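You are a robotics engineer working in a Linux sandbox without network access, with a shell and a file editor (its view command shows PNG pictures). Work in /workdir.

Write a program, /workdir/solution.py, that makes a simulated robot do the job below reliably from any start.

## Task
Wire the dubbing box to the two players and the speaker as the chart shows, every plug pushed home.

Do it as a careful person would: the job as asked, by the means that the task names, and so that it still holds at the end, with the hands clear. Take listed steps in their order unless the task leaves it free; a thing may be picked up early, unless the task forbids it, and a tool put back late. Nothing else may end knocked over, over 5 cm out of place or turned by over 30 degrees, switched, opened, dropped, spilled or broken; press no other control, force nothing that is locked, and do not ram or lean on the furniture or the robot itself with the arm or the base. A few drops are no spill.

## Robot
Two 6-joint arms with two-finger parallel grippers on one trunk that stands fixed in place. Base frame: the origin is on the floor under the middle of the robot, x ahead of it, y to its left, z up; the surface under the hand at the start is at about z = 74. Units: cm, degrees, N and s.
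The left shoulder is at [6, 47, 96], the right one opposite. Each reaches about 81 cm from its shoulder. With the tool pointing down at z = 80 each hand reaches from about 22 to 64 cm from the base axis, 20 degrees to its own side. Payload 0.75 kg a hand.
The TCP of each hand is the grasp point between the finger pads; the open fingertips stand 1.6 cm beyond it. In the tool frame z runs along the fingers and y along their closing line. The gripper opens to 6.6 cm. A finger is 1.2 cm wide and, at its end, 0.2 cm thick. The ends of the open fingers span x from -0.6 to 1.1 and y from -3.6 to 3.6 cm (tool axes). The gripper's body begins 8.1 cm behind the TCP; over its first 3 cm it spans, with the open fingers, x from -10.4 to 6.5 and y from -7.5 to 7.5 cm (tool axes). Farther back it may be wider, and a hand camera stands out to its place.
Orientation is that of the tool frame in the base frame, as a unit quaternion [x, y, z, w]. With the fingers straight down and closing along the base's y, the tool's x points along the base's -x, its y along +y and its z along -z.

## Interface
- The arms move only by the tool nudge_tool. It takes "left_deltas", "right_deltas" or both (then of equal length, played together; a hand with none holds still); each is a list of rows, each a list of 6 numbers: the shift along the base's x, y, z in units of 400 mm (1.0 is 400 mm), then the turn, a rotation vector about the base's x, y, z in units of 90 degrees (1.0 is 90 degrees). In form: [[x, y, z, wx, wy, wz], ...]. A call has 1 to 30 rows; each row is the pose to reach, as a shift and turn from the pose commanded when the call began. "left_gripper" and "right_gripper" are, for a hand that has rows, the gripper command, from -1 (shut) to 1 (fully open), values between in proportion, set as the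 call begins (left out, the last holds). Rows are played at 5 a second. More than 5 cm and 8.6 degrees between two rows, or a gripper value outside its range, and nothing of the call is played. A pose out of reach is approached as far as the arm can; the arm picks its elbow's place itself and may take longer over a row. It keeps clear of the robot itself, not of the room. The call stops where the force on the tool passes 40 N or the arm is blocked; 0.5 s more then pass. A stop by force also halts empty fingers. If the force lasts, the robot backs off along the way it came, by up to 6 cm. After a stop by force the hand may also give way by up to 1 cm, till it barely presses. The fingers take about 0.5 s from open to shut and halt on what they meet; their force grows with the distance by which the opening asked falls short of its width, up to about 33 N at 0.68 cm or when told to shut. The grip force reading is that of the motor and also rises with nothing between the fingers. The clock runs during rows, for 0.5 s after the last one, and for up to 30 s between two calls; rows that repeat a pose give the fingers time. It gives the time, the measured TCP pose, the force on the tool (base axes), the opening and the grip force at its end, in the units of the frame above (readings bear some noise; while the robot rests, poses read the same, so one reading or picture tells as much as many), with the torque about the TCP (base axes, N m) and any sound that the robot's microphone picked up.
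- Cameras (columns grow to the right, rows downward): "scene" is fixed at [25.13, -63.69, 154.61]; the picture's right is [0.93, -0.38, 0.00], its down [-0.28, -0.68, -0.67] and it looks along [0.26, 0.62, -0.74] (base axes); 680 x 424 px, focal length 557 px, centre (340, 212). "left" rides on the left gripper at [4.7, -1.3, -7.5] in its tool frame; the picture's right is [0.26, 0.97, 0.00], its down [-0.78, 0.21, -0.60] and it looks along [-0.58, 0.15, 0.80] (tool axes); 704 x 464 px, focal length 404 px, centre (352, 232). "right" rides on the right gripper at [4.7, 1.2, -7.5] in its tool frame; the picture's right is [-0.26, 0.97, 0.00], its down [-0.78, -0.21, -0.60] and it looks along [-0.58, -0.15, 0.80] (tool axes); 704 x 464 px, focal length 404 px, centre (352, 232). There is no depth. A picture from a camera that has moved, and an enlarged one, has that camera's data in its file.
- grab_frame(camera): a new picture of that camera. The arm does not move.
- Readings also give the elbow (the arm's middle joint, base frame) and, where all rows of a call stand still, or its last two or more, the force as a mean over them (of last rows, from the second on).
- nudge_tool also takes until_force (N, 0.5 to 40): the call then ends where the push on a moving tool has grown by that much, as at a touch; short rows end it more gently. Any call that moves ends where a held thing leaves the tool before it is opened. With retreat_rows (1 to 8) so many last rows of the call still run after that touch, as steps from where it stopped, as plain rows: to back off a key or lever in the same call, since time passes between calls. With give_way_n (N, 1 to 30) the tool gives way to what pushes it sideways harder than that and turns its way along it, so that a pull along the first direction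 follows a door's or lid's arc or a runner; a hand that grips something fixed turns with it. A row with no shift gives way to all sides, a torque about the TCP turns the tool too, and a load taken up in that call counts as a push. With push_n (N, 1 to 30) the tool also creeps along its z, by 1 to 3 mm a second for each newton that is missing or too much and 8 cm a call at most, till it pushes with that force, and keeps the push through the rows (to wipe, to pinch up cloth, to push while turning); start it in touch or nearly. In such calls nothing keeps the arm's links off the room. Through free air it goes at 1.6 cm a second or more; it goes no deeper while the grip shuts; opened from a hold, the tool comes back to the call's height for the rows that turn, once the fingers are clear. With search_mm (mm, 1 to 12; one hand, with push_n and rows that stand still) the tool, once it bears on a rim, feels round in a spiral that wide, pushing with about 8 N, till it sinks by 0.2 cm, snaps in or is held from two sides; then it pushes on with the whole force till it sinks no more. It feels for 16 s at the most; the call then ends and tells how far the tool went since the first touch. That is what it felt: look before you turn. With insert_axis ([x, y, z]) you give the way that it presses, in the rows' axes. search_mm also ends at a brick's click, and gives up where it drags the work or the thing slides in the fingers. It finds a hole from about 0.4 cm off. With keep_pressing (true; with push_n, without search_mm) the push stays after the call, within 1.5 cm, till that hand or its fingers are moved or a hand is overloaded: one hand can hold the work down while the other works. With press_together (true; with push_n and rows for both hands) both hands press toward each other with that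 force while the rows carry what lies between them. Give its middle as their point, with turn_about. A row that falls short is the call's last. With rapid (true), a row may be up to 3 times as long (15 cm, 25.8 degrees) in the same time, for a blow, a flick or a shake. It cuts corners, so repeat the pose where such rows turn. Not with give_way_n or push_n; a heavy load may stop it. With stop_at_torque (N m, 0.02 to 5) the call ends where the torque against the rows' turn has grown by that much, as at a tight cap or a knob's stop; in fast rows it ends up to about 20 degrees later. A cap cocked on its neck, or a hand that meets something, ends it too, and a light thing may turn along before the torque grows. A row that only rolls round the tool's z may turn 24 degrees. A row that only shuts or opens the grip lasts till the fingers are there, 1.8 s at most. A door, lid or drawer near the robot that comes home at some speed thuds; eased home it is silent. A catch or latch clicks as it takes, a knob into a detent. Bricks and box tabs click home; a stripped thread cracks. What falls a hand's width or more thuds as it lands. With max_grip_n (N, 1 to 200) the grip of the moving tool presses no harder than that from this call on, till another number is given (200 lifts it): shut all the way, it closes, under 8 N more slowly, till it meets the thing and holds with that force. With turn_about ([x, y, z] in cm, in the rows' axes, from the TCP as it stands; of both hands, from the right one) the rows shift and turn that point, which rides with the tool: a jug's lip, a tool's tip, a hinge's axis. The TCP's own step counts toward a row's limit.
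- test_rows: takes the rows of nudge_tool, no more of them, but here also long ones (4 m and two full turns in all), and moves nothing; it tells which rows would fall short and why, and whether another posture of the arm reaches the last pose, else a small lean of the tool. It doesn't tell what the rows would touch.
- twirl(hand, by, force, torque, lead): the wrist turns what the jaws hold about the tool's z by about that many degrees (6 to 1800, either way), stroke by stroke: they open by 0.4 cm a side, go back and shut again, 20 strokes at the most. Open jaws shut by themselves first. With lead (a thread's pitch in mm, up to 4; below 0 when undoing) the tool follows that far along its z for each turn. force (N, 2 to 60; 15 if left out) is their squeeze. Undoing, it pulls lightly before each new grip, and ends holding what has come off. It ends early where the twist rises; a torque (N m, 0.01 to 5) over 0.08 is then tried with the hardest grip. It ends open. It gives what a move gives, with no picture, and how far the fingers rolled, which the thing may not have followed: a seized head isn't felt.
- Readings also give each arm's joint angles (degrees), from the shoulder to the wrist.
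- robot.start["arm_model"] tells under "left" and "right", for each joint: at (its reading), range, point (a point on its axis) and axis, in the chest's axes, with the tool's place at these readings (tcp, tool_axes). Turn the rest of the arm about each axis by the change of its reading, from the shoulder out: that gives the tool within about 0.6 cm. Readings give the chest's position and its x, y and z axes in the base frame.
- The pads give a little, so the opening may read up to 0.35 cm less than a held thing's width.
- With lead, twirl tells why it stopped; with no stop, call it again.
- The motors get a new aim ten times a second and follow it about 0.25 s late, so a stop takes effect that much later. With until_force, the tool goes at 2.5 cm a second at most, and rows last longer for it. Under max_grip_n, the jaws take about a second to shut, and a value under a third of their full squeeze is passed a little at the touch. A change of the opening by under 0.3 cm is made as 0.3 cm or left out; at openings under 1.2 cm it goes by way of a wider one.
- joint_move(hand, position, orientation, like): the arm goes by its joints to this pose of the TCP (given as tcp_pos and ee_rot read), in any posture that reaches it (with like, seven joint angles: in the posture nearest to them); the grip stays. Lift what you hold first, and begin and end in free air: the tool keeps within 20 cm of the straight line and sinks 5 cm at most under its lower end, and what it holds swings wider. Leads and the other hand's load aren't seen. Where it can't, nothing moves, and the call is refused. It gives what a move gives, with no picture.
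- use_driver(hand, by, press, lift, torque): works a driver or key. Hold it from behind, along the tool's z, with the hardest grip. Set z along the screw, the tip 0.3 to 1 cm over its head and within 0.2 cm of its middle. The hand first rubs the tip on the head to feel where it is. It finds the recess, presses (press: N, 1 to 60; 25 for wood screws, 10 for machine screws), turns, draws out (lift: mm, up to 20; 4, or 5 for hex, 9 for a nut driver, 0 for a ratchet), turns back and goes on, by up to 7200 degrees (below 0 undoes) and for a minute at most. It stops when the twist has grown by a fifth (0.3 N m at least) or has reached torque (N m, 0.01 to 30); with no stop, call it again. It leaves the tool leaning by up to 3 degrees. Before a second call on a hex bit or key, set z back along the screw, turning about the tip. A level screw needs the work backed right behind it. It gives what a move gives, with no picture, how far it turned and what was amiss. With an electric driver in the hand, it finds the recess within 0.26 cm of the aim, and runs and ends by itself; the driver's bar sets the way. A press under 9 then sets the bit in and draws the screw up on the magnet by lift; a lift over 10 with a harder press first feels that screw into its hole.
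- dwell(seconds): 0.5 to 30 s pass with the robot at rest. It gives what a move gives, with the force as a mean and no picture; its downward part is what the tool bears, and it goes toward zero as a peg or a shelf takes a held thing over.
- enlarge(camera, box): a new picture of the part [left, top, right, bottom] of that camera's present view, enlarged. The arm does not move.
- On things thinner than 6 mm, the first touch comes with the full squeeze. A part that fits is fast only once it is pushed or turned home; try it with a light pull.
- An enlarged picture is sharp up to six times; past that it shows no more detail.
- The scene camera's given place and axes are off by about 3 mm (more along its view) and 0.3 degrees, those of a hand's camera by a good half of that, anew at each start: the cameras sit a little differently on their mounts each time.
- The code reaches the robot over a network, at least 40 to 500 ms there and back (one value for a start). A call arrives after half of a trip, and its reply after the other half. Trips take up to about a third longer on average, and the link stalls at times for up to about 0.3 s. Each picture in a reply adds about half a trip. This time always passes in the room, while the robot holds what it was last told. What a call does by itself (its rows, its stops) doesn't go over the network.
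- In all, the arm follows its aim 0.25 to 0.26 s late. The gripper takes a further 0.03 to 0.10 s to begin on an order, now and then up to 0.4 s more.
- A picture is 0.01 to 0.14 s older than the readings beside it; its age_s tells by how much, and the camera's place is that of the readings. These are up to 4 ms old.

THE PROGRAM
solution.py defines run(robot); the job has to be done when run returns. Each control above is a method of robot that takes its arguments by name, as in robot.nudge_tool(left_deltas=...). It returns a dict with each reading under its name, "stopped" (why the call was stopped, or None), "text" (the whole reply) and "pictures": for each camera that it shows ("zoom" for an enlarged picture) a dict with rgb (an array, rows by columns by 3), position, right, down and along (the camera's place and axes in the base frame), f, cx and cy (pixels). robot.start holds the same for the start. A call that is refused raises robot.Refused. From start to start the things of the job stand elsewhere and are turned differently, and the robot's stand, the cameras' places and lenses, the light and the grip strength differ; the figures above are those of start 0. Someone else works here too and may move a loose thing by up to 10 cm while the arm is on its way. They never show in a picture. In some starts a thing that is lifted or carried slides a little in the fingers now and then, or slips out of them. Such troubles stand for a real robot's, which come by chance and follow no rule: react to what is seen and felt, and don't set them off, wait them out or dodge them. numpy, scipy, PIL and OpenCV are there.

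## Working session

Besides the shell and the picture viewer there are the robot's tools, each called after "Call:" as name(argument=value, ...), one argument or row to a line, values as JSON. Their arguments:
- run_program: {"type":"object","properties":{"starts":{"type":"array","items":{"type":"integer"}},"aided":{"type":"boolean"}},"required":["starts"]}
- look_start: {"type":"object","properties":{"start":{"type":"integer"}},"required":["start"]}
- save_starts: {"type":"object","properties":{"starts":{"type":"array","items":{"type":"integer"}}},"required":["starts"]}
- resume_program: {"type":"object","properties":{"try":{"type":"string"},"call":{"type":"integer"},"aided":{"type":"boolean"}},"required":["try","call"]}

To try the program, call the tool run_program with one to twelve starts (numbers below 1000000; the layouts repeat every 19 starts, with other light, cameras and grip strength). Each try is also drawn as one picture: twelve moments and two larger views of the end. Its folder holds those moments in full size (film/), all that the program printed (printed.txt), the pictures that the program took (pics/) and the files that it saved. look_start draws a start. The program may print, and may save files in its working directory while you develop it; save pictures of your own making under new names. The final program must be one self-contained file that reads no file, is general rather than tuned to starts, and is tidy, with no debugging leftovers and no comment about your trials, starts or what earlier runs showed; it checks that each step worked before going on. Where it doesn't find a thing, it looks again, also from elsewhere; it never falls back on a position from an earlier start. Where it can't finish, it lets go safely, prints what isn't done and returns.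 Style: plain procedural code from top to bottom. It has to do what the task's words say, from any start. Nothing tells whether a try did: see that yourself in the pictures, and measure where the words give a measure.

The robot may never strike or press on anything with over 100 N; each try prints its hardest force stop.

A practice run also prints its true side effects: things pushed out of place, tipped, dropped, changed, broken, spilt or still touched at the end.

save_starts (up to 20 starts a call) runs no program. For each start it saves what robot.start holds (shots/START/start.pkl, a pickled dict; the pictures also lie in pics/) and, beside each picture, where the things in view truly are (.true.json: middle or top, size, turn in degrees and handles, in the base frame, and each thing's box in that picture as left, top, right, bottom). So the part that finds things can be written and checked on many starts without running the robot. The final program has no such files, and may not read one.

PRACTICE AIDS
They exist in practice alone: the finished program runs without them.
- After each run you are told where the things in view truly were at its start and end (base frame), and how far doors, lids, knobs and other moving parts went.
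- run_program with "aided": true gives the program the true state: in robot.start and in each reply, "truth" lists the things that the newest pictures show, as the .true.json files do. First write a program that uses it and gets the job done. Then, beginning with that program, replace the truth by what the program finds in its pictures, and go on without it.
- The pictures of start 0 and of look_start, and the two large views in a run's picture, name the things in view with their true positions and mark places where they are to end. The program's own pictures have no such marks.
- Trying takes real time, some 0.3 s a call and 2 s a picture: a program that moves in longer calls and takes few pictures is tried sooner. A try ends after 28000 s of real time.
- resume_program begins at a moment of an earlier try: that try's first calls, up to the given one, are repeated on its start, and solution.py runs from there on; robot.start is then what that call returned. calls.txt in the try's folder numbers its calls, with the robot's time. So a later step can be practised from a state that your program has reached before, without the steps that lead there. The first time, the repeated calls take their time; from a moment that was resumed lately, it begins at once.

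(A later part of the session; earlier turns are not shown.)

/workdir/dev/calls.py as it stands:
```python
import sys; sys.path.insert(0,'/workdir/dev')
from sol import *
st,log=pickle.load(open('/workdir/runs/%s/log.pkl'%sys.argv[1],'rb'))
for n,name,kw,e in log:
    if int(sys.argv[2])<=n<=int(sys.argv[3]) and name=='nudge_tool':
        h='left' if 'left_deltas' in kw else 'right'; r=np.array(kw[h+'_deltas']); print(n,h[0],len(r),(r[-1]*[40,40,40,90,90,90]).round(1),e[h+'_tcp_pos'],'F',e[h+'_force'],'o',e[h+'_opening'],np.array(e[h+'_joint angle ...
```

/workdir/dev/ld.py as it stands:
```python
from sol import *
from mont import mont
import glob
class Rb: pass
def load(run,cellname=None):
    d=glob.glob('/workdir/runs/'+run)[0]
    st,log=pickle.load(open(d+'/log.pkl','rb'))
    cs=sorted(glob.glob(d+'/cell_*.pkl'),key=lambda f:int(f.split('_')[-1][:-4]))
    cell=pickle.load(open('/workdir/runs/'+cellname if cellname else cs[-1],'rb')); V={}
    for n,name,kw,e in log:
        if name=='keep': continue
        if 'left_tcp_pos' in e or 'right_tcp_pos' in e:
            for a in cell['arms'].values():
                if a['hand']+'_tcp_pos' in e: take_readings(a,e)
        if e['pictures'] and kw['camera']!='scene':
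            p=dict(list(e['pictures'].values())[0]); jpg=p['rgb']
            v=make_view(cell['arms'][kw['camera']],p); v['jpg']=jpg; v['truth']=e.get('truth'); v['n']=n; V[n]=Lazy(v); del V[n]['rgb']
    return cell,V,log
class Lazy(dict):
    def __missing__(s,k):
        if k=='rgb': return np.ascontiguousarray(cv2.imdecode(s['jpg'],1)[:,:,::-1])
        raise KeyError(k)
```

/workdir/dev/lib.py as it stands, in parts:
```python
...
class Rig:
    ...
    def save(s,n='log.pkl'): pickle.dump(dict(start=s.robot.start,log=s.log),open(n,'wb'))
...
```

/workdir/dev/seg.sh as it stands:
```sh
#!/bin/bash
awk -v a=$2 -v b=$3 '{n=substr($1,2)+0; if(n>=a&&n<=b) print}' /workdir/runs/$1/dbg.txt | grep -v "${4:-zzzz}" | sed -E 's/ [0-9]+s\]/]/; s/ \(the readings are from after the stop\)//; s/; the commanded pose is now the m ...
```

```bash
cd /workdir && cat src/p5_a_planning.py src/p5_b_searching.py src/p5_c_handling.py
```

```text
# ---------------------------------------------------------------- planning grasps

PLUGGING_LEANS = np.radians([25, 31, 37, 20])       # between the fingers and the normal to a plug that can be pushed in
OTHER_LEANS = np.radians([12, 0, -12, -25])
PICK_OPENING = 2.3
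CORD_LENGTH = {"red": 27, "yellow": 28, "white": 44, "blue": 46, "orange": 65, "green": 74}


def lean_of(held):
    return np.arctan2(held["axis"][2], -held["axis"][0])


def ideal_hold(lean, backwards=False, along=-0.3):
    """A plug's pose in the tool frame when it is taken with this lean, so far along its body."""
    axis = np.array([-np.cos(lean), 0, np.sin(lean)]) * (-1 if backwards else 1)
    return {"middle": GRIP_POINT - along * axis, "axis": axis}


def holding_pose(held, middle, axis, roll):
    """The tool pose that gives a held plug this middle and axis, with the hand rolled about the plug."""
    in_tool = unit([0, 1, 0] - held["axis"][1] * held["axis"]) * -np.sign(held["axis"][0])
    in_room = turn_matrix(roll * axis) @ unit(np.cross(UP, axis))
    axes = np.stack([axis, in_room, np.cross(axis, in_room)], 1) @ [held["axis"], in_tool, np.cross(held["axis"], in_tool)]
    return middle - axes @ held["middle"], axes


def above_table(cell, p, axes, gap):
    """The tool pose, raised if need be till the open fingertips are that far above the table."""
    lowest = (p + hand_points(PICK_OPENING)[:8] @ axes.T)[:, 2].min()
    return p + max(cell["table"] + gap - lowest, 0) * UP, axes


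def best_roll(cell, arm, held, middle, axis, rolls, price):
    """The cost and the roll of the best way to hold a plug at a pose; price is the cost of a radian's roll, squared."""
    points, best = hand_points(PICK_OPENING), (np.inf, 0.0)
    for roll in sorted(np.radians(rolls), key=abs):
        if price * roll**2 < best[0]:
            p, axes = holding_pose(held, middle, axis, roll)
            cost = price * roll**2 + 0.5 * awkwardness(cell, arm, p - 2 * axis + 2 * UP, axes)
            if cost < best[0]:
                best = min(best, (cost + awkwardness(cell, arm, p, axes, points), roll))
    return best


def picking(cell, arm, held, plug, steepest=14):
    return best_roll(cell, arm, held, plug["middle"], plug["axis"], range(-steepest, steepest + 1, 7), 40)


def plugging(cell, arm, held, k):
    return best_roll(cell, arm, held, seated_middle(cell, k), socket_axes(cell, k)[:, 0], range(-45, 46, 5), 3)


def tries(cell, spot):
    """How often something has been tried at a spot."""
    return sum(np.linalg.norm((spot - other)[:2]) < 2 for other in cell["tried"])


def plan_move(cell, plugs, sockets, takers=HANDS):
    """Choose the plug to take next, the arm and grasp for it, and its socket.

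    Where the arm that can reach a socket can't take the plug as it lies, the plug is first laid down elsewhere."""
    arms = cell["arms"].values()
    goals = [{"cost": plugging(cell, arm, ideal_hold(lean), k)[0] + 3 * abs(lean - PLUGGING_LEANS[0]),
              "plugger": arm, "lean": lean, "socket": k} for arm, lean, k in product(arms, PLUGGING_LEANS, sockets)]
    goals = [goal for goal in goals if goal["cost"] < min(g["cost"] for g in goals if g["socket"] == goal["socket"]) + 3]
    plans = []
    for plug in plugs if goals else []:
        def far(goal):
            return 0.02 * np.linalg.norm(plug["middle"] - cell["sockets"][goal["socket"]])

        options = []
        for goal in goals:
            cost, roll = picking(cell, goal["plugger"], ideal_hold(goal["lean"]), plug)
            cost += 0.5 * goal["plugger"]["parked"] if goal["plugger"]["hand"] in takers else np.inf
            options.append(dict(goal, cost=goal["cost"] + far(goal) + cost, arm=goal["plugger"], direct=True,
                                grasp=(goal["lean"], False, roll)))
        if min(option["cost"] for option in options) == np.inf:
            goal = min(goals, key=lambda goal: goal["cost"] + 4 * far(goal))
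            for hand, lean, backwards in product(takers, np.r_[PLUGGING_LEANS, OTHER_LEANS], (False, True)):
                arm = cell["arms"][hand]
                cost, roll = picking(cell, arm, ideal_hold(lean, backwards), plug, 28)
                options.append(dict(goal, cost=cost + abs(lean - 0.4) + 2 * backwards - 5 + 9 * (arm is goal["plugger"]),
                                    arm=arm, direct=False, grasp=(lean, backwards, roll)))
        plan = dict(min(options, key=lambda option: option["cost"]), plug=plug)
        plan["cost"] += 10 * (1 - plug["sureness"]) + 8 * tries(cell, plug["middle"])
        plans.append(plan)
    return min(plans, key=lambda plan: plan["cost"], default=None)


def slack(cell, colour, spot):
    """How much of a lead's cord is left over when it runs straight from its plugged end to a spot."""
    ends = [seated_middle(cell, k) + SLEEVE_END * socket_axes(cell, k)[:, 0]
            for k in cell["wiring"][colour] if k in cell["plugged"]]
    return min([CORD_LENGTH[colour] - np.linalg.norm(spot - end) for end in ends], default=np.inf)


def plan_laying(cell, arm, plan):
    """A free place and a pose in which to lay the held plug down, for the plugging arm to take it from there."""
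    colour, origin = plan["plug"]["colour"], plan["plug"]["middle"]
    others = [spot for spots in cell["last seen"].values() for spot in spots]
    options = []
    for x, y, heading in product(middle_line(cell) + np.arange(-9, 10, 3), range(-30, 31, 4), np.radians(range(-90, 91, 30))):
        spot = np.array([x, y, cell["table"] + BODY_RADIUS])
        trailing = unit(spot - origin + 6 * plan["plug"]["axis"])
        cost = 0.02 * np.linalg.norm(spot - origin) + 0.05 * np.linalg.norm(spot - cell["sockets"][plan["socket"]])
        cost += 0.25 * max(18 - clearance(cell, spot), 0) + 0.8 * (1 - trailing @ level(heading))
        cost += 0.7 * max(8 - slack(cell, colour, spot + SLEEVE_END * level(heading)), 0)
        options.append((cost + sum(0.6 * max(8 - np.linalg.norm(spot - other), 0) for other in others), spot, heading))
    best = (np.inf, None, None)
    for cost, spot, heading in sorted(options, key=lambda option: option[0]):
        if cost > best[0] - 0.3:
            break
        laying, roll = best_roll(cell, arm, arm["held"], spot, level(heading), range(-36, 37, 12), 3)
        cost += laying
        for swing, weight in ((0, 0.6), (0.6, 0.25), (-0.6, 0.25)):
            if cost < best[0]:
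                taking = picking(cell, plan["plugger"], ideal_hold(plan["lean"]), {"middle": spot, "axis": level(heading + swing)})
                cost += weight * (min(taking[0], 6) if swing else taking[0])
        if cost < best[0]:
            best = (cost, spot, holding_pose(arm["held"], spot, level(heading), roll))
            chosen = (np.degrees(heading), np.degrees(roll))  #DBG
    if best[1] is not None: D("  lay at", best[1], np.array(chosen), "cost", best[0])  #DBG
    return best[1:]


# ---------------------------------------------------------------- searching the table

def look_down(cell, spot, heading=0.0):
    """A picture of the table round a spot, by whichever arm has the better view of it."""
    spot = np.array([max(spot[0] - 2, PLATFORM_FRONT + 1.5), spot[1], cell["table"]])
    spot[0] -= np.clip(3 - clearance(cell, spot), 0, 10)
    lean = np.radians(np.interp(spot[0] - PLATFORM_FRONT, [2, 12], [-36, -12]))
    options = [(vantage(cell, arm, spot, 28, heading, lean, FULL_OPENING), arm) for arm in cell["arms"].values()
               if arm["side"] * spot[1] > -16]
    (cost, p, axes), arm = min(options, key=lambda option: option[0][0] + 1.5 * option[1]["parked"])
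    return look(arm) if cost < np.inf and travel(cell, arm, p, axes, FULL_OPENING) else None


def sweep(cell, hints, heading=0.0):
    """Pictures that together show the whole table in front of the units, beginning with the hinted spots."""
    grid = np.array([(x, y, cell["table"]) for x in np.arange(PLATFORM_FRONT + 2, 64, 3) for y in range(-62, 51, 4)])
    hints = np.array([np.r_[hint[:2], cell["table"]] for hint in hints])
    unseen = np.vstack([hints, grid[np.abs(clearance(cell, grid) - 20.5) < 17.5]])
    margin = np.array([[1.5, 2.5, 0], [1.5, -2.5, 0], [-1.5, 2.5, 0], [-1.5, -2.5, 0], [0, 0, 0]])
    while len(unseen):
        far = np.linalg.norm(unseen[:, None] - hints, axis=2).min(1)
        spot = unseen[far.argmin()]
        if far.min() > 0:
            spot = unseen[np.linalg.norm(unseen - spot, axis=1) < 14].mean(0)
        view = look_down(cell, spot, heading)
        apart = np.linalg.norm(unseen - spot, axis=1)
        seen = apart < apart.min() + 4
        if view:
            seen |= in_sight(cell, view, unseen[:, None] + margin).all(1) & (unit(unseen - view["at"])[:, 2] < -0.65)
            yield view
        unseen = unseen[~seen]


def loose_plugs(cell, view, colour):
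    """The plugs of a colour in a picture, without those that stand in sockets."""
    seated = np.array([seated_middle(cell, k) - view["at"] for k in cell["wiring"][colour] if k in cell["plugged"]])
    return [plug for plug in find_lying(cell, view, colour)
            if all(np.linalg.norm(np.cross(ray, unit(plug["middle"] - view["at"]))) > 1.6 for ray in seated)]


def find_plugs(cell, colour, count, mirages, heading=0.0):
    """Look for a lead's loose plugs: where they were last seen and, if none is there, all over the table."""
    hints = cell["last seen"][colour][::-1] or [np.array([middle_line(cell), 0, cell["table"]])]
    plugs = []
    for number, view in enumerate(sweep(cell, hints, heading), 1):
        for plug in loose_plugs(cell, view, colour):
            if sum(np.linalg.norm(plug["middle"] - other) < 2 for other in mirages) < 1 + (plug["sureness"] > 0.9):
                same = [other for other in plugs if np.linalg.norm((plug["middle"] - other["middle"])[:2]) < 1.2]
                if not same:
                    plugs.append(plug)
                elif plug["sureness"] > same[0]["sureness"]:
                    same[0].update(plug)
        sure = sum(plug["sureness"] > 0.8 for plug in plugs)
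        if sure >= count or (sure and number >= len(hints)) or (plugs and colour != "white" and number > len(hints)):
            break
    plugs = sorted(plugs, key=lambda plug: -plug["sureness"])
    D(" found", colour, number, [(f["middle"].round(1), int(np.degrees(bearing(f["axis"]))), round(float(f["sureness"]), 2)) for f in plugs[:3]], TRUE(colour))  #DBG
    return plugs[:count]


def look_closely(cell, arm, plug, backwards):
    """The plug as seen from just above it, or None if it is not there."""
    heading = bearing(plug["axis"]) + np.pi * backwards
    cost, p, axes = vantage(cell, arm, plug["middle"], 15, heading, 0, 5.0)
    if cost == np.inf or not travel(cell, arm, p, axes, 5.0):
        return None
    found = loose_plugs(cell, look(arm), plug["colour"])
    D("  close", cost, [(f["middle"], int(np.degrees(bearing(f["axis"]))), round(float(f["sureness"]), 2)) for f in found[:3]], TRUE(plug["colour"]))  #DBG
    found = [(np.linalg.norm(other["middle"] - plug["middle"]), other) for other in found
             if other["sureness"] > (0.7 if plug["colour"] == "white" else 0.6)]
    gap, nearest = min(found, key=lambda pair: pair[0] - 10 * pair[1]["sureness"], default=(np.inf, None))
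    return nearest if gap < 5 else None


def follow_cord(cell, colour, k):
    """Follow a cord by eye from its socket; the pose that a plug would have where it is last seen."""
    into = socket_axes(cell, k)[:, 0]
    cord = [seated_middle(cell, k) + (SLEEVE_END + s) * into for s in (1, 0)]
    for _ in range(6):
        heading = bearing(cord[-1] - cord[-2])
        view = look_down(cell, cord[-1] + 7 * level(heading))
        more = trace_cord(cell, view, colour, cord[-1], heading) if view else []
        if len(more) < 4 or len(cord) > CORD_LENGTH[colour]:
            break
        cord = (cord[:-1] + list(more))[:CORD_LENGTH[colour] + 1]
    axis = unit(cord[-1] - cord[-2])
    D("  followed", len(cord), cord[-1], axis)  #DBG
    return {"colour": colour, "middle": cord[-1] - SLEEVE_END * axis, "axis": axis}


# ---------------------------------------------------------------- taking and laying down

def grip_place(cell, plug):
    """How far along its body a plug is best taken, with the least of other cords in the fingers' way."""
    view = plug["sights"][0][0]
    mask, places = lead_mask(cell, view), np.array([-0.4, -0.65, -0.1, -0.9])
    taken = np.array([clutter(view, mask, plug["middle"] + s * plug["axis"], plug["axis"], 0.85) for s in places])
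    D("  clutter", taken)  #DBG
    return places[np.argmin(taken + 0.2 * np.abs(places - places[0]))]


def close_on(arm, p, axes, **options):
    """Lower the open fingers to a pose and shut them. False if they don't get there."""
    above = p + 1.4 * unit(UP - axes[2, 1] * axes[:, 1])
    for _ in range(3):
        if not move(arm, (above, axes), opening=PICK_OPENING):
            return False
        aside = abs((tool_pose(arm)[0] - p) @ axes[:, 1])
        if aside < 0.2:
            break
    if aside > 0.6 or not move(arm, (p, axes), step=0.6, load=np.zeros(6)):
        return False
    D("  down", (tool_pose(arm)[0] - p) @ axes, (tool_pose(arm)[0] - p)[2], arm["force"])  #DBG
    return (tool_pose(arm)[0] - p)[2] < 0.65 and grip(arm, 0, **options)


def pick_up(cell, arm, plug, lean, backwards, roll):
    """Take a lying plug by its body and lift it."""
    held = dict(ideal_hold(lean, backwards, grip_place(cell, plug)), colour=plug["colour"])
    p, axes = holding_pose(held, plug["middle"], plug["axis"], roll)
    if not travel(cell, arm, p + 1.3 * (UP - axes[:, 2]), axes, 3.0):
        return False
    view = look(arm)
    sight = (view, colour_signal(view, plug["colour"])[0])
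    again = fit_lying(cell, plug["sights"] + [sight], plug["colour"], plug["middle"], plug["axis"])
    D("  pick refit", again["middle"] - plug["middle"], "h", again["middle"][2] - cell["table"], "pitch", again["axis"][2], again["match"], plug["match"])  #DBG
    if again["match"] < 0.62 * plug["match"]:
        return False
    p, axes = above_table(cell, *holding_pose(held, again["middle"] - 0.1 * UP, again["axis"], roll), -0.3 - 0.5 * abs(roll))
    if not close_on(arm, p, axes) or not 0.95 < arm["opening"] < 1.4:
        D("  bad grip", arm["opening"])  #DBG
        let_go(arm)
        return False
    arm["held"] = dict(held, middle=held["middle"] - max((tool_pose(arm)[0] - p)[2], 0) * UP @ axes)
    return shift_tool(arm, 2 * (UP - axes[:, 2]), step=1.0) and measure_held(arm)


def let_go(arm):
    """Open the fingers a little and draw them back."""
    arm["held"] = None
    for _ in range(3):
        if arm["opening"] < PICK_OPENING - 0.4:
            grip(arm, PICK_OPENING, max_grip_n=200)
    return shift_tool(arm, 1.2 * UP - 2.8 * tool_pose(arm)[1][:, 2], step=1.0)


def lay_down(cell, arm, plan):
    """Lay the held plug on the table: at a handy place, or failing that, where the hand is."""
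    spot, pose = plan_laying(cell, arm, plan) if plan else (None, None)
    if pose is None or not travel(cell, arm, pose[0] + 3 * UP, pose[1]):
        p, axes = tool_pose(arm)
        shift_tool(arm, np.array([np.clip(middle_line(cell) - p[0], -9, 9), 0, 0]))
        spot = np.r_[tool_pose(arm)[0][:2], cell["table"] + BODY_RADIUS]
        pose = (spot, axes)
    move(arm, above_table(cell, *pose, 0.3), step=0.8, load=np.zeros(6))
    cell["last seen"][arm["held"]["colour"]].append(spot)
    let_go(arm)


def plan_tow(cell, view, plug):
    """The arm, the tool pose and the pull with which to draw a plug into the open by its cord."""
    colour, mask = plug["colour"], lead_mask(cell, view)
    cord = trace_cord(cell, view, colour, plug["middle"] + SLEEVE_END * plug["axis"], bearing(-plug["axis"]))
    best = (np.inf,)
    for k in range(2, len(cord) - 1):
        axis = unit(cord[k - 1] - cord[k + 1])
        cost = 0.15 * k + 10 * clutter(view, mask, cord[k], axis, 0.6) + 3 * tries(cell, cord[k])
        for arm, lean, backwards in product(cell["arms"].values(), np.radians([0, 20, -20]), (False, True)):
            if cost < best[0]:
                held = ideal_hold(lean, backwards, 0.0)
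                taking, roll = best_roll(cell, arm, held, cord[k] + 0.3 * UP, axis, (0, 6, -6), 80)
                taking += cost + abs(lean) + 0.5 * arm["parked"]
                if taking < best[0]:
                    best = (taking, k, arm, *holding_pose(held, cord[k] + 0.3 * UP, axis, roll))
    D("  tow", len(cord), best[:2])  #DBG
    if best[0] == np.inf:
        return None
    _, k, arm, p, axes = best
    points, pulls = hand_points(PICK_OPENING), []
    for length, heading in product((9, 13, 17), np.radians(range(0, 360, 20))):
        pull = length * level(heading)
        towards = cord[k] + pull - plug["middle"]
        drawn = max(np.linalg.norm(towards) - k + SLEEVE_END, 0)
        after = plug["middle"] + drawn * unit(towards)
        cost = max(awkwardness(cell, arm, p + part * pull + lift * UP, axes, points) for part, lift in ((0.4, 2), (1, 0)))
        cost += 0.3 * max(abs(after[0] - middle_line(cell)) - 4, 0) + 0.1 * max(12 - abs(after[1]), abs(after[1]) - 35, 0)
        cost += 0.5 * max(7 + k - SLEEVE_END - np.linalg.norm(towards), 0) + max(k + 5 - slack(cell, colour, cord[k] + pull), 0)
        pulls.append((cost + 0.08 * length, pull))
    cost, pull = min(pulls, key=lambda option: option[0])
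    D("  pull", cost, cord[k], pull)  #DBG
    return (arm, p, axes, pull) if cost < np.inf else None


def tow(cell, plug):
    """Draw a plug that can't be taken as it lies into the open. The grip is light, so that a caught cord slips."""
    view = look_down(cell, plug["middle"] - 7 * plug["axis"])
    plan = view and plan_tow(cell, view, plug)
    if not plan:
        return False
    arm, p, axes, pull = plan
    cell["tried"].append(p + axes @ GRIP_POINT)
    if not travel(cell, arm, p + 2.5 * UP, axes, PICK_OPENING):
        return False
    p, axes = above_table(cell, p - UP, axes, -0.35)
    taken = close_on(arm, p, axes, max_grip_n=5) and 0.08 < arm["opening"] < 0.55
    D("  cord grip", tool_pose(arm)[0] - p, arm["opening"], arm["force"], taken)  #DBG
    if taken:
        move(arm, (p + 2 * UP, axes), (p + pull + 2 * UP, axes), (p + pull + UP, axes), step=1.2)
        cell["last seen"][plug["colour"]].append(plug["middle"] + 0.7 * pull)
    return let_go(arm) and taken
```

```bash
cd /workdir && cat src/p6_plugging.py src/p7_job.py src/dbg.py build.py
```

```text
# ---------------------------------------------------------------- plugging in

PIN_LENGTH = PIN_TIP - BODY_FRONT
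BODY_PUSH, SLEEVE_PUSH = 17.0, 36.0     # the hardest push (N) with the fingers on a plug's body, and behind it


def sits_well(held):
    """Whether a plug sits deep enough in the fingers, and stands out of them far enough, to be pushed in."""
    offset = GRIP_POINT - held["middle"]
    along = offset @ held["axis"]
    return -1.6 < along < 0.45 and (offset - along * held["axis"])[2] > -0.6 and 0.15 < lean_of(held) < 0.85


def pin_offset(arm, socket):
    """Where the held plug's tip is from the socket's mouth: into the panel, to the left, up."""
    p, axes = tool_pose(arm)
    return (p + axes @ (arm["held"]["middle"] + PIN_TIP * arm["held"]["axis"]) - socket["place"]) @ socket["axes"]


def pin_pose(arm, socket, offset):
    into = socket["axes"][:, 0]
    return holding_pose(arm["held"], socket["place"] + socket["axes"] @ offset - PIN_TIP * into, into, socket["roll"])


def ease_off(arm):
    follow(arm, [joints(arm)] * 3, load=np.zeros(6))


def line_up(arm, socket):
    """Bring the pin before the hole in short steps, all one way, so that no joint has to turn back at the end."""
    for _ in range(4):
        for depth in (-1.2, -0.95, -0.7, -0.48, -0.28):
            if not move(arm, pin_pose(arm, socket, [depth, 0, 0])):
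                return False
            D("    hover", pin_offset(arm, socket))  #DBG
        if np.linalg.norm(pin_offset(arm, socket)[1:]) < 0.15:
            break
    return True


def enter(arm, socket):
    """Start the pin into its hole with a light push. False if it bears on the panel."""
    for depth, force in ((0.15, 0), (0.45, 1), (0.65, 3), (0.7, 6)):
        load = lead_for(arm, GRIP_POINT, force * socket["axes"][:, 0])
        going = move(arm, pin_pose(arm, socket, [min(depth, pin_offset(arm, socket)[0] + 0.45), 0, 0]), step=0.25, load=load)
        reached, *aside = pin_offset(arm, socket)
        D("    enter", force, pin_offset(arm, socket), arm["force"] @ socket["axes"])  #DBG
        if not going or reached > 0.55 or (force and np.linalg.norm(aside) > 0.3):
            break
    return reached > 0.38


def push(arm, into, force, hardest, farthest):
    """Push the plug in the fingers harder step by step. True when it is heard to snap home."""
    start, snapped = tool_pose(arm)[0], False
    for _ in range(24):
        before = tool_pose(arm)[0]
        shift_tool(arm, 0.15 * into, load=lead_for(arm, GRIP_POINT, force * into))
        D("    push", force, (tool_pose(arm)[0] - start) @ about(2, bearing(into)), arm["force"] @ about(2, bearing(into)), arm["opening"])  #DBG
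        if snapped:
            break
        snapped = "snap" in arm["told"]
        if not snapped:
            force += 3 * ((tool_pose(arm)[0] - before) @ into < 0.22)
            if force > hardest or (tool_pose(arm)[0] - start) @ into > farthest or arm["opening"] < 0.3:
                break
    ease_off(arm)
    return snapped or "snap" in arm["told"]


def plug_in(cell, arm, k):
    """Carry the held plug to a socket, push it in and let go of it. False if it is still in the fingers, or lost."""
    lost_sight, panel = False, None
    for attempt in range(7):
        cost, roll = plugging(cell, arm, arm["held"], k)
        if cost == np.inf or not sits_well(arm["held"]):
            D("  can't plug", cost, sits_well(arm["held"]))  #DBG
            return False
        socket = {"place": cell["sockets"][k], "axes": socket_axes(cell, k), "roll": roll}
        into = socket["axes"][:, 0]
        p, axes = pin_pose(arm, socket, about(0, roll) @ [-1.5 - 0.8 * lost_sight, 0.55 * arm["side"] * (-1) ** (attempt // 2 + 1), -0.6])
        if attempt == 0 and not travel(cell, arm, p - 2 * into + 2 * UP, axes):
            return False
        if not (arm["opening"] > 0.9 and move(arm, (p, axes)) and measure_held(arm) and sits_well(arm["held"])):
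            return False
        view = look_enlarged(arm, socket["place"], 3.0)
        place, seen = measure_collar(view, socket["place"], bearing(into), SOCKET_SHADE[k])
        D("  collar", SOCKET_NAME[k], (place - cell["sockets"][k]) @ socket["axes"], seen, "roll", np.degrees(roll), "cost", cost, np.degrees(joints(arm)).round())  #DBG
        lost_sight = seen < 0.33
        if lost_sight:
            if shift_tool(arm, 2.5 * UP - 3 * into):
                locate_unit(cell, look(arm), SOCKET_UNIT[k])
            continue
        ray = unit(place - view["at"])
        socket["place"] = place + ray * (0.15 if panel is None else (panel - place @ into) / (ray @ into))
        if not line_up(arm, socket):
            continue
        if enter(arm, socket):
            home = push(arm, into, 5.0, BODY_PUSH, PIN_LENGTH + 0.6 - pin_offset(arm, socket)[0])
            cell["plugged"][k] = home
            if measure_held(arm) and pin_offset(arm, socket)[0] > PIN_LENGTH + 0.4:
                shift_unit(cell, SOCKET_UNIT[k], socket["axes"] @ (pin_offset(arm, socket) - [PIN_LENGTH, 0, 0]))
            D("  HOME", arm["hand"], arm["held"]["colour"], k, attempt, home, pin_offset(arm, socket))  #DBG
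            let_go(arm)
            return True
        ease_off(arm)
        offset = pin_offset(arm, socket)
        panel = socket["place"] @ into + np.clip(offset[0] - 0.03, -0.2, 0.2)
        move(arm, pin_pose(arm, socket, offset * [0, 1, 1] - [1, 0, 0]), step=0.5)
    return False


def look_at_socket(cell, k):
    """A picture of a socket from above, by the arm that has the better view of it."""
    heading = cell["units"][SOCKET_UNIT[k], 2]
    options = [(vantage(cell, arm, seated_middle(cell, k), 16, heading, np.radians(15), 5.5), arm)
               for arm in cell["arms"].values()]
    (cost, p, axes), arm = min(options, key=lambda option: option[0][0] + 1.5 * option[1]["parked"])
    return look(arm) if cost < np.inf and travel(cell, arm, p, axes, 5.5) else None


def inspect(cell, k, colour):
    """Look at a socket and note if it is empty, or if its plug is plainly not home. Returns the plug, if it shows."""
    view = look_at_socket(cell, k)
    if view is None:
        return None
    empty = locate_unit(cell, view, SOCKET_UNIT[k])
    plug = find_standing(cell, view, k, colour)
    D("  inspect", SOCKET_NAME[k], cell["plugged"][k], "empty", np.array(empty), "gap", plug["gap"], "match", plug["match"], "rim", plug["rim"], (plug["middle"] - seated_middle(cell, k)) @ socket_axes(cell, k), plug["axis"] @ socket_axes(cell, k))  #DBG
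    if plug["match"] > 0.6:
        if plug["rim"] > 0.5 and plug["gap"] > 0.35:
            cell["plugged"][k] = False
        return plug
    if k in empty:
        del cell["plugged"][k]
    return None


def push_by_sleeve(cell, k, plug):
    """Push a standing plug in, with the fingers round its sleeve and against its body. True if they got to push."""
    around = dict(cell, plugged=[other for other in cell["plugged"] if other != k])
    options = []
    for arm, lean in product(cell["arms"].values(), PLUGGING_LEANS):
        held = ideal_hold(lean, False, -2.7)
        held["middle"] -= [0, 0, 0.45]
        cost, roll = plugging(around, arm, held, k)
        options.append((cost + 3 * abs(lean - PLUGGING_LEANS[0]) + arm["parked"], arm, held, roll))
    cost, arm, held, roll = min(options, key=lambda option: option[0])
    p, axes = holding_pose(held, plug["middle"], unit(plug["axis"] * [1, 1, 0]), roll)
    if cost == np.inf or not travel(around, arm, p - 2.8 * axes[:, 2], axes, 3.0):
        return False
    plug = find_standing(cell, look(arm), k, plug["colour"])
    D("  above", plug["gap"], plug["match"], plug["rim"], np.degrees(roll), cost)  #DBG
    if plug["match"] < 0.5:
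        return False
    into = unit(plug["axis"] * [1, 1, 0])
    p, axes = holding_pose(held, plug["middle"], plug["axis"], roll)
    taken = close_on(arm, p, axes) and 0.3 < arm["opening"] < 1.0
    D("  sleeve", arm["hand"][0], (tool_pose(arm)[0] - p) @ axes, arm["opening"], plug["gap"])  #DBG
    if taken:
        look_enlarged(arm, plug["middle"], 1.7)  #DBG
        before = tool_pose(arm)[0]
        cell["plugged"][k] = push(arm, into, 12.0, SLEEVE_PUSH, plug["gap"] + 2.0)
        shift_unit(cell, SOCKET_UNIT[k], max((tool_pose(arm)[0] - before) @ into - plug["gap"] - 0.7, 0) * into)
        look_enlarged(arm, plug["middle"], 1.7)  #DBG
    D("  pressed", cell["plugged"][k], arm["opening"])  #DBG
    let_go(arm)
    return taken


def press_home(cell, k, colour):
    """See to it that the plug in a socket is home: heard to snap, or pushed hard and seen to lie against its collar."""
    pushed = False
    for _ in range(4):
        plug = inspect(cell, k, colour)
        if plug and pushed and plug["gap"] < 0.15 and min(plug["match"], plug["rim"]) > 0.8:
            cell["plugged"][k] = True
        if plug is None or cell["plugged"][k]:
            return
        pushed = push_by_sleeve(cell, k, plug)
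        if cell["plugged"][k]:
            return


# ---------------------------------------------------------------- the job

# The wiring chart: each lead's two sockets. The leads are listed in the order in which they are laid.
CHART = {"red": ("tape RIGHT", "port 1"), "white": ("tape LEFT", "port 2"), "yellow": ("video VIDEO", "port 6"),
         "blue": ("video LEFT", "port 5"), "orange": ("video RIGHT", "port 4"), "green": ("speaker INPUT", "port 3")}

# Poses of the left hand from which it surveys the units (x, y, z, heading, lean, roll); the right hand's are mirrored.
SURVEY = [(28, 38, 97, 0, 10, 0), (28, 25, 100, -40, 0, 0), (30, 20, 92, -45, 25, 0),
          (31, 2, 92, -15, 20, -30), (30, 10, 95, 35, 10, 0), (30, 22, 90, 0, 25, 15)]


def survey(cell):
    """Look at the units from several sides with both hands; find the sockets and the arms' errors."""
    arms = cell["arms"].values()
    for arm in arms:
        arm["parked"] = move(arm, parking_pose(arm), step=3.5, opening=FULL_OPENING)
    for change in ((0, 0, 0, 0, 0, 0), (3, 5, 1, 8, 4, 0), (-2, -4, 3, -5, -6, 0)):
        for arm in arms:
            for pose in np.add(SURVEY, change) * [1, arm["side"], 1, arm["side"], 1, arm["side"]]:
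                move(arm, (pose[:3], tool_frame(*np.radians(pose[3:]))), step=3.5)
                view = look(arm)
                cell["views"].append(dict(view, collars=find_collars(view)))
            arm["parked"] = move(arm, parking_pose(arm), step=3.5)
            arm["cast"] = white_balance(cell["views"][-len(SURVEY):])
        found = calibrate(cell) and np.bincount(SOCKET_UNIT, cell["sightings"]).min() >= 2
        if "fit" in cell: D("survey", found, "table", cell["table"], cell["sightings"], (cell["units"] * [1, 1, 57.3]).ravel(), cell["fit"][1].mean())  #DBG
        if found:
            return True
    return False


def look_over_table(cell):
    """Note where the plugs of all leads lie."""
    for view in sweep(cell, [np.array([middle_line(cell), y, cell["table"]]) for y in (26, -26)]):
        for colour, spots in cell["last seen"].items():
            for plug in find_lying(cell, view, colour):
                if plug["sureness"] > 0.82 and all(np.linalg.norm((plug["middle"] - spot)[:2]) > 1.6 for spot in spots):
                    spots.append(plug["middle"])
        if all(len(spots) >= 2 for spots in cell["last seen"].values()):
            break
    D("overview", {colour: len(spots) for colour, spots in cell["last seen"].items()})  #DBG


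def confirm(cell, plan, sockets):
    """Look closely at the chosen plug with the hand that is to take it, and plan anew. None if it is not there."""
    for only in (False, True):
        if plan["cost"] == np.inf:
            break
        arm = plan["arm"]
        plug = look_closely(cell, arm, plan["plug"], plan["grasp"][1])
        plan = plug and plan_move(cell, [plug], sockets, [arm["hand"]] if only else HANDS)
        if plan is None or plan["arm"] is arm:
            break
    return plan


def carry_out(cell, plan):
    """Take a plug and plug it in, or lay it down where it can be taken better."""
    arm, plug, k = plan["arm"], plan["plug"], plan["socket"]
    spots = cell["last seen"][plug["colour"]]
    if pick_up(cell, arm, plug, *plan["grasp"]) and plan["direct"] and plug_in(cell, arm, k):
        spots.pop()
        if not cell["plugged"][k]:
            press_home(cell, k, plug["colour"])
    elif not arm["held"]:
        cell["tried"].append(plug["middle"])
    elif arm["opening"] > 0.15:
        spots.pop()
        lay_down(cell, arm, plan)
    else:
        D(" LOST")  #DBG
        spots.append((tool_pose(arm)[0] + plug["middle"]) / 2)
        let_go(arm)


def wire_lead(cell, colour, heading):
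    """Plug in the ends of one lead that are still loose; heading is the side from which they are looked for."""
    mirages, cell["tried"], hauls = [], [], 0
    for _ in range(14):
        SAVE(cell)  #DBG
        sockets = [k for k in cell["wiring"][colour] if k not in cell["plugged"]]
        if not sockets:
            return
        plugs = find_plugs(cell, colour, len(sockets), mirages, heading)
        if not plugs:
            hauls += 1
            seated = [k for k in cell["wiring"][colour] if k in cell["plugged"]]
            if hauls > 2 or not seated or not tow(cell, follow_cord(cell, colour, seated[0])):
                return
            continue
        first = plan_move(cell, plugs, sockets)
        if first is None:
            return
        cell["last seen"][colour] = [plug["middle"] for plug in sorted(plugs, key=lambda plug: plug is first["plug"])]
        plan = confirm(cell, first, sockets)
        if plan: D(" PLAN", colour, plan["arm"]["hand"], "direct" if plan["direct"] else "for " + plan["plugger"]["hand"], SOCKET_NAME[plan["socket"]], np.degrees(plan["grasp"]), plan["cost"])  #DBG
        if plan is None:
            mirages.append(first["plug"]["middle"])
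        elif plan["cost"] == np.inf or tries(cell, plan["plug"]["middle"]) % 3 == 2:
            cell["tried"].append(plan["plug"]["middle"])
            tow(cell, plan["plug"])
        else:
            carry_out(cell, plan)


def left_to_do(cell):
    return ["%s lead in %s" % (colour, SOCKET_NAME[k]) for colour, sockets in cell["wiring"].items() for k in sockets
            if not cell["plugged"].get(k)]


def run(robot):
    # "plugged" tells, for each socket that holds a plug, whether the plug is home.
    cell = {"arms": {hand: new_arm(robot, hand) for hand in HANDS}, "table": 74.0, "views": [], "plugged": {},
            "wiring": {colour: [SOCKET_NAME.index(name) for name in names] for colour, names in CHART.items()},
            "last seen": {colour: [] for colour in CHART}}
    if not survey(cell):
        print("Not done: the sockets were not found, so nothing is wired.")
        return
    look_over_table(cell)
    colour_of = {k: colour for colour, sockets in cell["wiring"].items() for k in sockets}
    for heading in np.radians([0, 45, -45, 0]):
        for colour in CHART:
            wire_lead(cell, colour, heading)
        D("ROUND", left_to_do(cell))  #DBG
        for k in sorted(cell["plugged"]):
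            press_home(cell, k, colour_of[k])
        if not left_to_do(cell):
            break
    for arm in cell["arms"].values():
        if not arm["parked"] and not park(cell, arm):
            shift_tool(arm, 12 * UP)
    D("END", left_to_do(cell), "cpu", time.process_time())  #DBG
    print("Not done: " + ", ".join(left_to_do(cell)) if left_to_do(cell) else "All twelve plugs are home.")

import pickle, time, traceback
np.set_printoptions(precision=2, suppress=True, linewidth=220)
_S = {"n": 0, "log": [], "f": None, "truth": None, "clock": 0}
def D(*a):
    a = [round(float(x), 2) if isinstance(x, (float, np.floating)) else x for x in a]
    import re
    t = " ".join(str(x) for x in a).replace("array(", "").replace("]),", "]")
    t = t[:5] + re.sub(r"\s+", " ", t[5:]).replace("[ ", "[").replace(" ]", "]").replace(" ,", ",")
    print("[%d %.0fs]" % (_S["n"], _S["clock"]), t, file=_S["f"], flush=True)
class _Proxy:
    def __init__(s, robot): s._r = robot; s.start = robot.start; s.Refused = robot.Refused
    def __getattr__(s, name):
        def call(**kw):
            r = getattr(s._r, name)(**kw)
            _S["n"] += 1; _S["truth"] = r.get("truth"); _S["clock"] = r.get("clock", _S["clock"])
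            e = {k: v for k, v in r.items() if k != "pictures"}
            e["pictures"] = {c: dict(p, rgb=cv2.imencode(".jpg", np.ascontiguousarray(p["rgb"][:, :, ::-1]), [1, 96, cv2.IMWRITE_JPEG_SAMPLING_FACTOR, cv2.IMWRITE_JPEG_SAMPLING_FACTOR_444])[1]) for c, p in r["pictures"].items()}
            _S["log"].append((_S["n"], name, kw, e))
            return r
        return call
def KEEP(name, value): _S["log"].append((_S["n"], "keep", name, pickle.loads(pickle.dumps(value))))
def logged(fn):
    def wrapped(robot):
        _S["f"] = open("dbg.txt", "w"); _S["truth"] = robot.start.get("truth")
        try: fn(_Proxy(robot))
        except Exception:
            D(traceback.format_exc()); raise
        finally: pickle.dump((robot.start, _S["log"]), open("log.pkl", "wb"))
    return wrapped
def SAVE(cell, name=None):
    robots = [a.pop("robot") for a in cell["arms"].values()]
    for v in cell["views"]: v.pop("rgb", None)
    pickle.dump(cell, open("cell_%s.pkl" % (name or _S["n"]), "wb"))
    for a, r in zip(cell["arms"].values(), robots): a["robot"] = r
def LOAD(robot, path):
    cell = pickle.load(open("/workdir/runs/" + path, "rb")); r = robot.dwell(seconds=0.5)
    for a in cell["arms"].values(): a["robot"] = robot; take_readings(a, r); a.setdefault("aim", a["read"])
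    return cell
def TRUE(colour): return [t["centre"] for t in (_S["truth"] or []) if t["name"] == colour + " plug"] or ""
def START(): 
    import os; return int(os.getcwd().split("start")[-1].split("_")[0])

def _guard(fn):
    def g(cell, *a):
        try: return fn(cell, *a)
        except Exception:
            print(traceback.format_exc(), file=_S["f"], flush=True)
            for arm in cell["arms"].values():
                if arm["held"]: let_go(arm)
    return g
wire_lead = _guard(wire_lead)
press_home = _guard(press_home)
import sys,glob,re
# python3 build.py [main-file|final]
parts=sorted(glob.glob('/workdir/src/p*.py')); txt=''.join(open(p).read() for p in parts)
arg=sys.argv[1] if len(sys.argv)>1 else None
dbg=open('/workdir/src/dbg.py').read()
open('/workdir/dev/sol.py','w').write(txt+dbg)
if arg=='final':
    open('/workdir/solution.py','w').write(''.join(l for l in txt.splitlines(True) if '#DBG' not in l).rstrip()+'\n')
elif arg=='dev': open('/workdir/solution.py','w').write(txt+dbg+'\nrun=logged(run)\n')
elif arg: open('/workdir/solution.py','w').write(txt+dbg+open(arg).read()+'\nrun=logged(run)\n')
```

```bash
cd /workdir && W=170 dev/seg.sh runs/016_start0 745 800 | head -50; python3 dev/calls.py runs/016_start0 768 778
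```

```text
awk: fatal: cannot open file `/workdir/runs/runs/016_start0/dbg.txt' for reading: No such file or directory
Traceback (most recent call last):
  File "/workdir/dev/calls.py", line 3, in <module>
    st,log=pickle.load(open('/workdir/runs/%s/log.pkl'%sys.argv[1],'rb'))
                       ~~~~^^^^^^^^^^^^^^^^^^^^^^^^^^^^^^^^^^^^^^^^^^^^^
FileNotFoundError: [Errno 2] No such file or directory: '/workdir/runs/runs/016_start0/log.pkl'
```

```bash
cd /workdir && ls runs/016_start0 runs/016_start0/film | head -80 | tr '\n' ' '; cat dev/show.py; cat dev/brief.py
```

```text
runs/016_start0: calls.txt cell_114.pkl cell_154.pkl cell_235.pkl cell_250.pkl cell_302.pkl cell_319.pkl cell_367.pkl cell_420.pkl cell_430.pkl cell_445.pkl cell_484.pkl cell_501.pkl cell_545.pkl cell_554.pkl cell_56.pkl cell_611.pkl cell_656.pkl cell_696.pkl cell_711.pkl cell_763.pkl cell_816.pkl cell_878.pkl cell_940.pkl cell_97.pkl dbg.txt film film.png log.pkl pics printed.txt solution.py  runs/016_start0/film: 00_0s.png 01_49s.png 02_105s.png 03_173s.png 04_274s.png 05_423s.png 06_667s.png 07_823s.png 08_1019s.png 09_1259s.png 10_1550s.png 11_1819s.png import sys; sys.path.insert(0,'/workdir/dev')
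from ld import *
cell,V,log=load(sys.argv[1]); ns=[max(k for k in V if k<=int(a)) for a in sys.argv[4:]]
mont([np.ascontiguousarray(V[n]['rgb'][::-1,::-1,::-1]) for n in ns],'/workdir/view/m.png',int(sys.argv[2]),float(sys.argv[3]),['%d %s'%(n,V[n]['arm']['hand']) for n in ns])
import sys,re,glob
for f in sorted(glob.glob('/workdir/runs/%s*/dbg.txt'%sys.argv[1])):
    o=[]
    for l in open(f):
        if 'Error' in l: o.append(l.strip())
        if not l.startswith('['): continue
        n=l.split()[0][1:]; t=l.split(']',1)[1].strip(); w=t.split()
        if t.startswith('PLAN'): o.append('| %s %s %s%s %s'%(n,w[1][:3],w[2][0].upper(),'' if w[3]=='direct' else '>'+w[4][0].upper(),w[-1][:4]))
        elif t.startswith('HOME'): o.append('in%s'%w[3]+('(%s)'%w[4] if w[4]!='0' else '')+('*' if w[5]=='True' else ''))
        elif t.startswith('pressed'): o.append('s*' if w[1]=='True' else 's-')
        elif 'force on' in t: o.append('F'+n)
        elif 'left the tool' in t: o.append('left'+n)
        elif t.startswith('!!') and 'snap' not in t: o.append(n+t[:70])
        elif t.startswith('bad grip'): o.append('bad'+w[-1])
        elif t.startswith('LOST'): o.append('LOST')
        elif t.startswith('lay at'): o.append('lay')
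        elif t.startswith("can't"): o.append('cant')
        elif t.startswith('cord grip'): o.append('tow'+w[-1][0])
        elif t.startswith('tow') and 'inf' in t: o.append('notow')
        elif t.startswith('followed'): o.append('follow')
        elif t.startswith('UNIT'): o.append(n+':'+t)
        elif t.startswith('found') and int(w[2])>3: o.append('look%s@%s'%(w[2],n))
        elif t.startswith('close') and w[2]=='[]': o.append('mirage'+n)
        elif t.startswith('collar') and float(re.search(r'\] (\S+) roll',t)[1])<0.33: o.append('nocollar'+n)
        elif t.startswith('held') and float(re.search(r'match (\S+)',t)[1])<0.6: o.append('noheld'+n)
        elif t.startswith('inspect') and float(re.search(r'match (\S+)',t)[1])<0.6: o.append('unseen'+n)
        elif t.startswith('survey') and w[1]!='True': o.append('SURVEY')
        elif t.startswith('ROUND'): o.append('|| ROUND%s(%d)'%(n,t.count(' in ')))
        elif t.startswith('END'): o.append(l.split(']')[0][1:]+' '+t[:80])
    print(f.split('/')[-2],' '.join(o))
```

```bash
cd /workdir && W=170 dev/seg.sh 016_start0 755 800 | head -40; python3 dev/calls.py 016_start0 768 778
```

```text
[757]   inspect port 3 empty [] gap 0.3 match 1.0 rim 0.99 [-0.58 -0.26 -0.01] [1. 0.05 0.01]
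[759]   inspect port 3 empty [] gap 0.3 match 1.0 rim 0.99 [-0.57 -0.26 -0.01] [1. 0.05 0.01]
[761]   inspect port 3 empty [] gap 0.3 match 1.0 rim 0.99 [-0.57 -0.27 -0.] [1. 0.05 0.01]
[763]   inspect port 3 empty [] gap 0.3 match 1.0 rim 0.99 [-0.58 -0.26 0.02] [1. 0.05 0.01]
[763] ROUND ['red lead in tape RIGHT', 'red lead in port 1', 'white lead in tape LEFT', 'yellow lead in video VIDEO', 'blue lead in video LEFT', 'green lead in speaker IN
[766]   inspect speaker INPUT empty [] gap 0.2 match 1.0 rim 0.98 [-0.01 0.11 -0.25] [1. -0.03 0.05]
[768]   inspect speaker INPUT empty [] gap 0.23 match 1.0 rim 0.98 [-0.03 0.13 -0.27] [1. -0.03 0.05]
[770]   inspect speaker INPUT empty [] gap 0.23 match 1.0 rim 0.98 [-0.04 0.13 -0.24] [1. -0.03 0.04]
[772]   inspect speaker INPUT empty [] gap 0.2 match 1.0 rim 0.98 [-0.05 0.13 -0.23] [1. -0.03 0.05]
[773]    !! left ['stopped in row 5 (left hand): FORCE at 47 N'] [52.83 25.37 85.1]
[774]    !! left ['stopped in row 4 (left hand): FORCE at 47 N'] [53.03 25.4 85.08]
[775]    !! left ['stopped in row 4 (left hand): FORCE at 52 N'] [53.34 25.38 85.04]
[778]   inspect port 2 empty [] gap 0.73 match 1.0 rim 0.99 [-1.31 -0.22 0.18] [1. 0.01 -0.01]
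[780]   inspect port 2 empty [] gap 0.73 match 1.0 rim 0.99 [-1.3 -0.21 0.19] [1. 0.01 -0.01]
[782]   inspect port 2 empty [] gap 0.73 match 1.0 rim 0.99 [-1.3 -0.23 0.21] [1. 0.01 -0.02]
[784]   inspect port 2 empty [] gap 0.73 match 1.0 rim 0.99 [-1.28 -0.24 0.18] [1. 0.01 -0.01]
[786]   inspect port 3 empty [] gap 0.28 match 1.0 rim 0.99 [-0.58 -0.33 0.01] [1. 0.04 0.01]
[788]   inspect port 3 empty [] gap 0.3 match 1.0 rim 0.99 [-0.63 -0.32 0.01] [1. 0.04 0.01]
[790]   inspect port 3 empty [] gap 0.3 match 1.0 rim 0.99 [-0.6 -0.33 0.01] [1. 0.04 0.]
[792]   inspect port 3 empty [] gap 0.3 match 1.0 rim 0.99 [-0.61 -0.32 -0.01] [1. 0.04 0.01]
[794]   inspect port 4 empty [] gap 0.1 match 1.0 rim 0.99 [-0.36 -0.29 0.08] [1. 0.02 -0.02]
[796]   inspect port 5 empty [] gap 0.1 match 1.0 rim 0.99 [-0.14 -0.34 -0.03] [1. 0.02 0.01]
[798]   inspect port 6 empty [] gap 0.1 match 1.0 rim 0.99 [-0.16 -0.33 0.06] [1. 0.03 -0.01]
[800]   inspect video VIDEO empty [] gap 0.48 match 1.0 rim 0.93 [-0.42 -0.1 0.03] [1. -0. 0.01]
769 l 3 [-0.8  0.1 -1.9  0.8  2.1 -0.2] [51.74, 28.7, 84.71] F [-1.0, 0.2, 3.0] o 5.51 [ 25  28   0  94 -12  46  31]
771 l 3 [ 0.3 -0.4  0.3 -0.1 -0.5 -0.3] [51.79, 28.7, 84.69] F [-6.6, 3.3, 1.7] o 5.51 [ 25  28   0  94 -12  46  31]
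773 l 7 [ -0.1 -15.3  -0.1   0.   -0.7  -1.1] [52.79, 25.68, 85.11] F [4.6, -0.6, 5.1] o 5.42 [ 29  33   0  83 -14  56  37]
774 l 7 [ -1.3 -17.   -1.1  -3.   -2.2  -3.7] [53.01, 25.73, 85.12] F [2.3, 0.2, 5.9] o 5.37 [ 29  35   0  80 -15  60  39]
775 l 9 [ -3.1 -25.3  -1.4 -20.   -4.9  -1.6] [53.32, 25.71, 85.07] F [2.4, 0.8, 5.2] o 5.39 [ 29  36   0  78 -14  61  41]
776 l 11 [-25.5  15.1  17.   -5.   11.2  -6.6] [28.06, 40.42, 102.77] F [5.1, -2.6, 1.6] o 5.13 [ 18 -24   0 120  -2  84  16]
777 r 15 [ 21.3  36.9 -19.7   0.5 -14.3   4. ] [50.13, -3.28, 83.09] F [-10.3, -12.0, 1.9] o 5.45 [ 49  58   0  40 -14  72  46]
```

```bash
cd /workdir && python3 dev/show.py 016_start0 2 0.9 772 778 && grep survey runs/016_start0/dbg.txt; grep UNIT runs/016_start0/dbg.txt; python3 -c "
from PIL import Image
a=[Image.open('runs/016_start0/film/'+n) for n in ['00_0s.png','08_1019s.png','09_1259s.png','11_1819s.png']]
w,h=a[0].size; print(w,h)
m=Image.new('RGB',(2*w,2*h))
for i,x in enumerate(a): m.paste(x,(i%2*w,i//2*h))
m.save('view/f.png')"
```

```text
[28 56s] survey True table 74.34 [4 3 3 6 6 5 5 4 4 4 3 3] [56.28 29.11 1.35 56.15 11.35 -0.57 55.95 -8.89 -0.57 55.13 -33.57 0.98] 1.0
[348 660s]   UNIT 2 moved [-0.75 -1.49] 3.63
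640 400
```

View /workdir/view/m.png

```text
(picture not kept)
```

View /workdir/view/f.png

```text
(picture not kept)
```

```bash
cd /workdir; W=150 dev/seg.sh 016_start0 300 320 | head -24; python3 dev/show.py 016_start0 3 0.62 304 306 308 314 316 321
```

```text
[300]   inspect tape LEFT empty [] gap 0.35 match 1.0 rim 0.99 [-0.56 -0.04 0.07] [1. -0. 0.03]
[302]   inspect tape LEFT empty [] gap 0.35 match 1.0 rim 0.99 [-0.54 -0.03 0.07] [1. -0. 0.02]
[304]  found yellow 1 [([48.3, -5.1, 74.8] 60, 1.0), ([51.4, -6.9, 74.9] 72, 1.0)] [[48.4, -4.7, 74.7], [51.6, -6.6, 74.7]]
[307]   close 0.0 [([48.42, -5., 74.84] 61, 1.0)] [[48.4, -4.7, 74.7], [51.6, -6.6, 74.7]]
[307]  PLAN yellow right direct port 6 [25. 0. 0.] 1.14
[307]   clutter [0.16 0.23 0.05 0.28]
[309]   pick refit [0.04 0.02 -0.06] h 0.45 pitch 0.04 1.0 1.0
[311]   down [-0.14 -0.13 -0.18] 0.22 [-6. -5.4 4.5]
[314]   held [0.34 -0.1 1.15] lean 26.77 skew 0.01 match 1.0 open 1.16
[314]   can't plug inf True
[314]   lay at [36.62 -26. 74.99] [-90. 0.] cost 1.94
[315]    !! right ['stopped in row 27 (right hand): FORCE at 40 N'] [38.83 -20.27 83.85]
```

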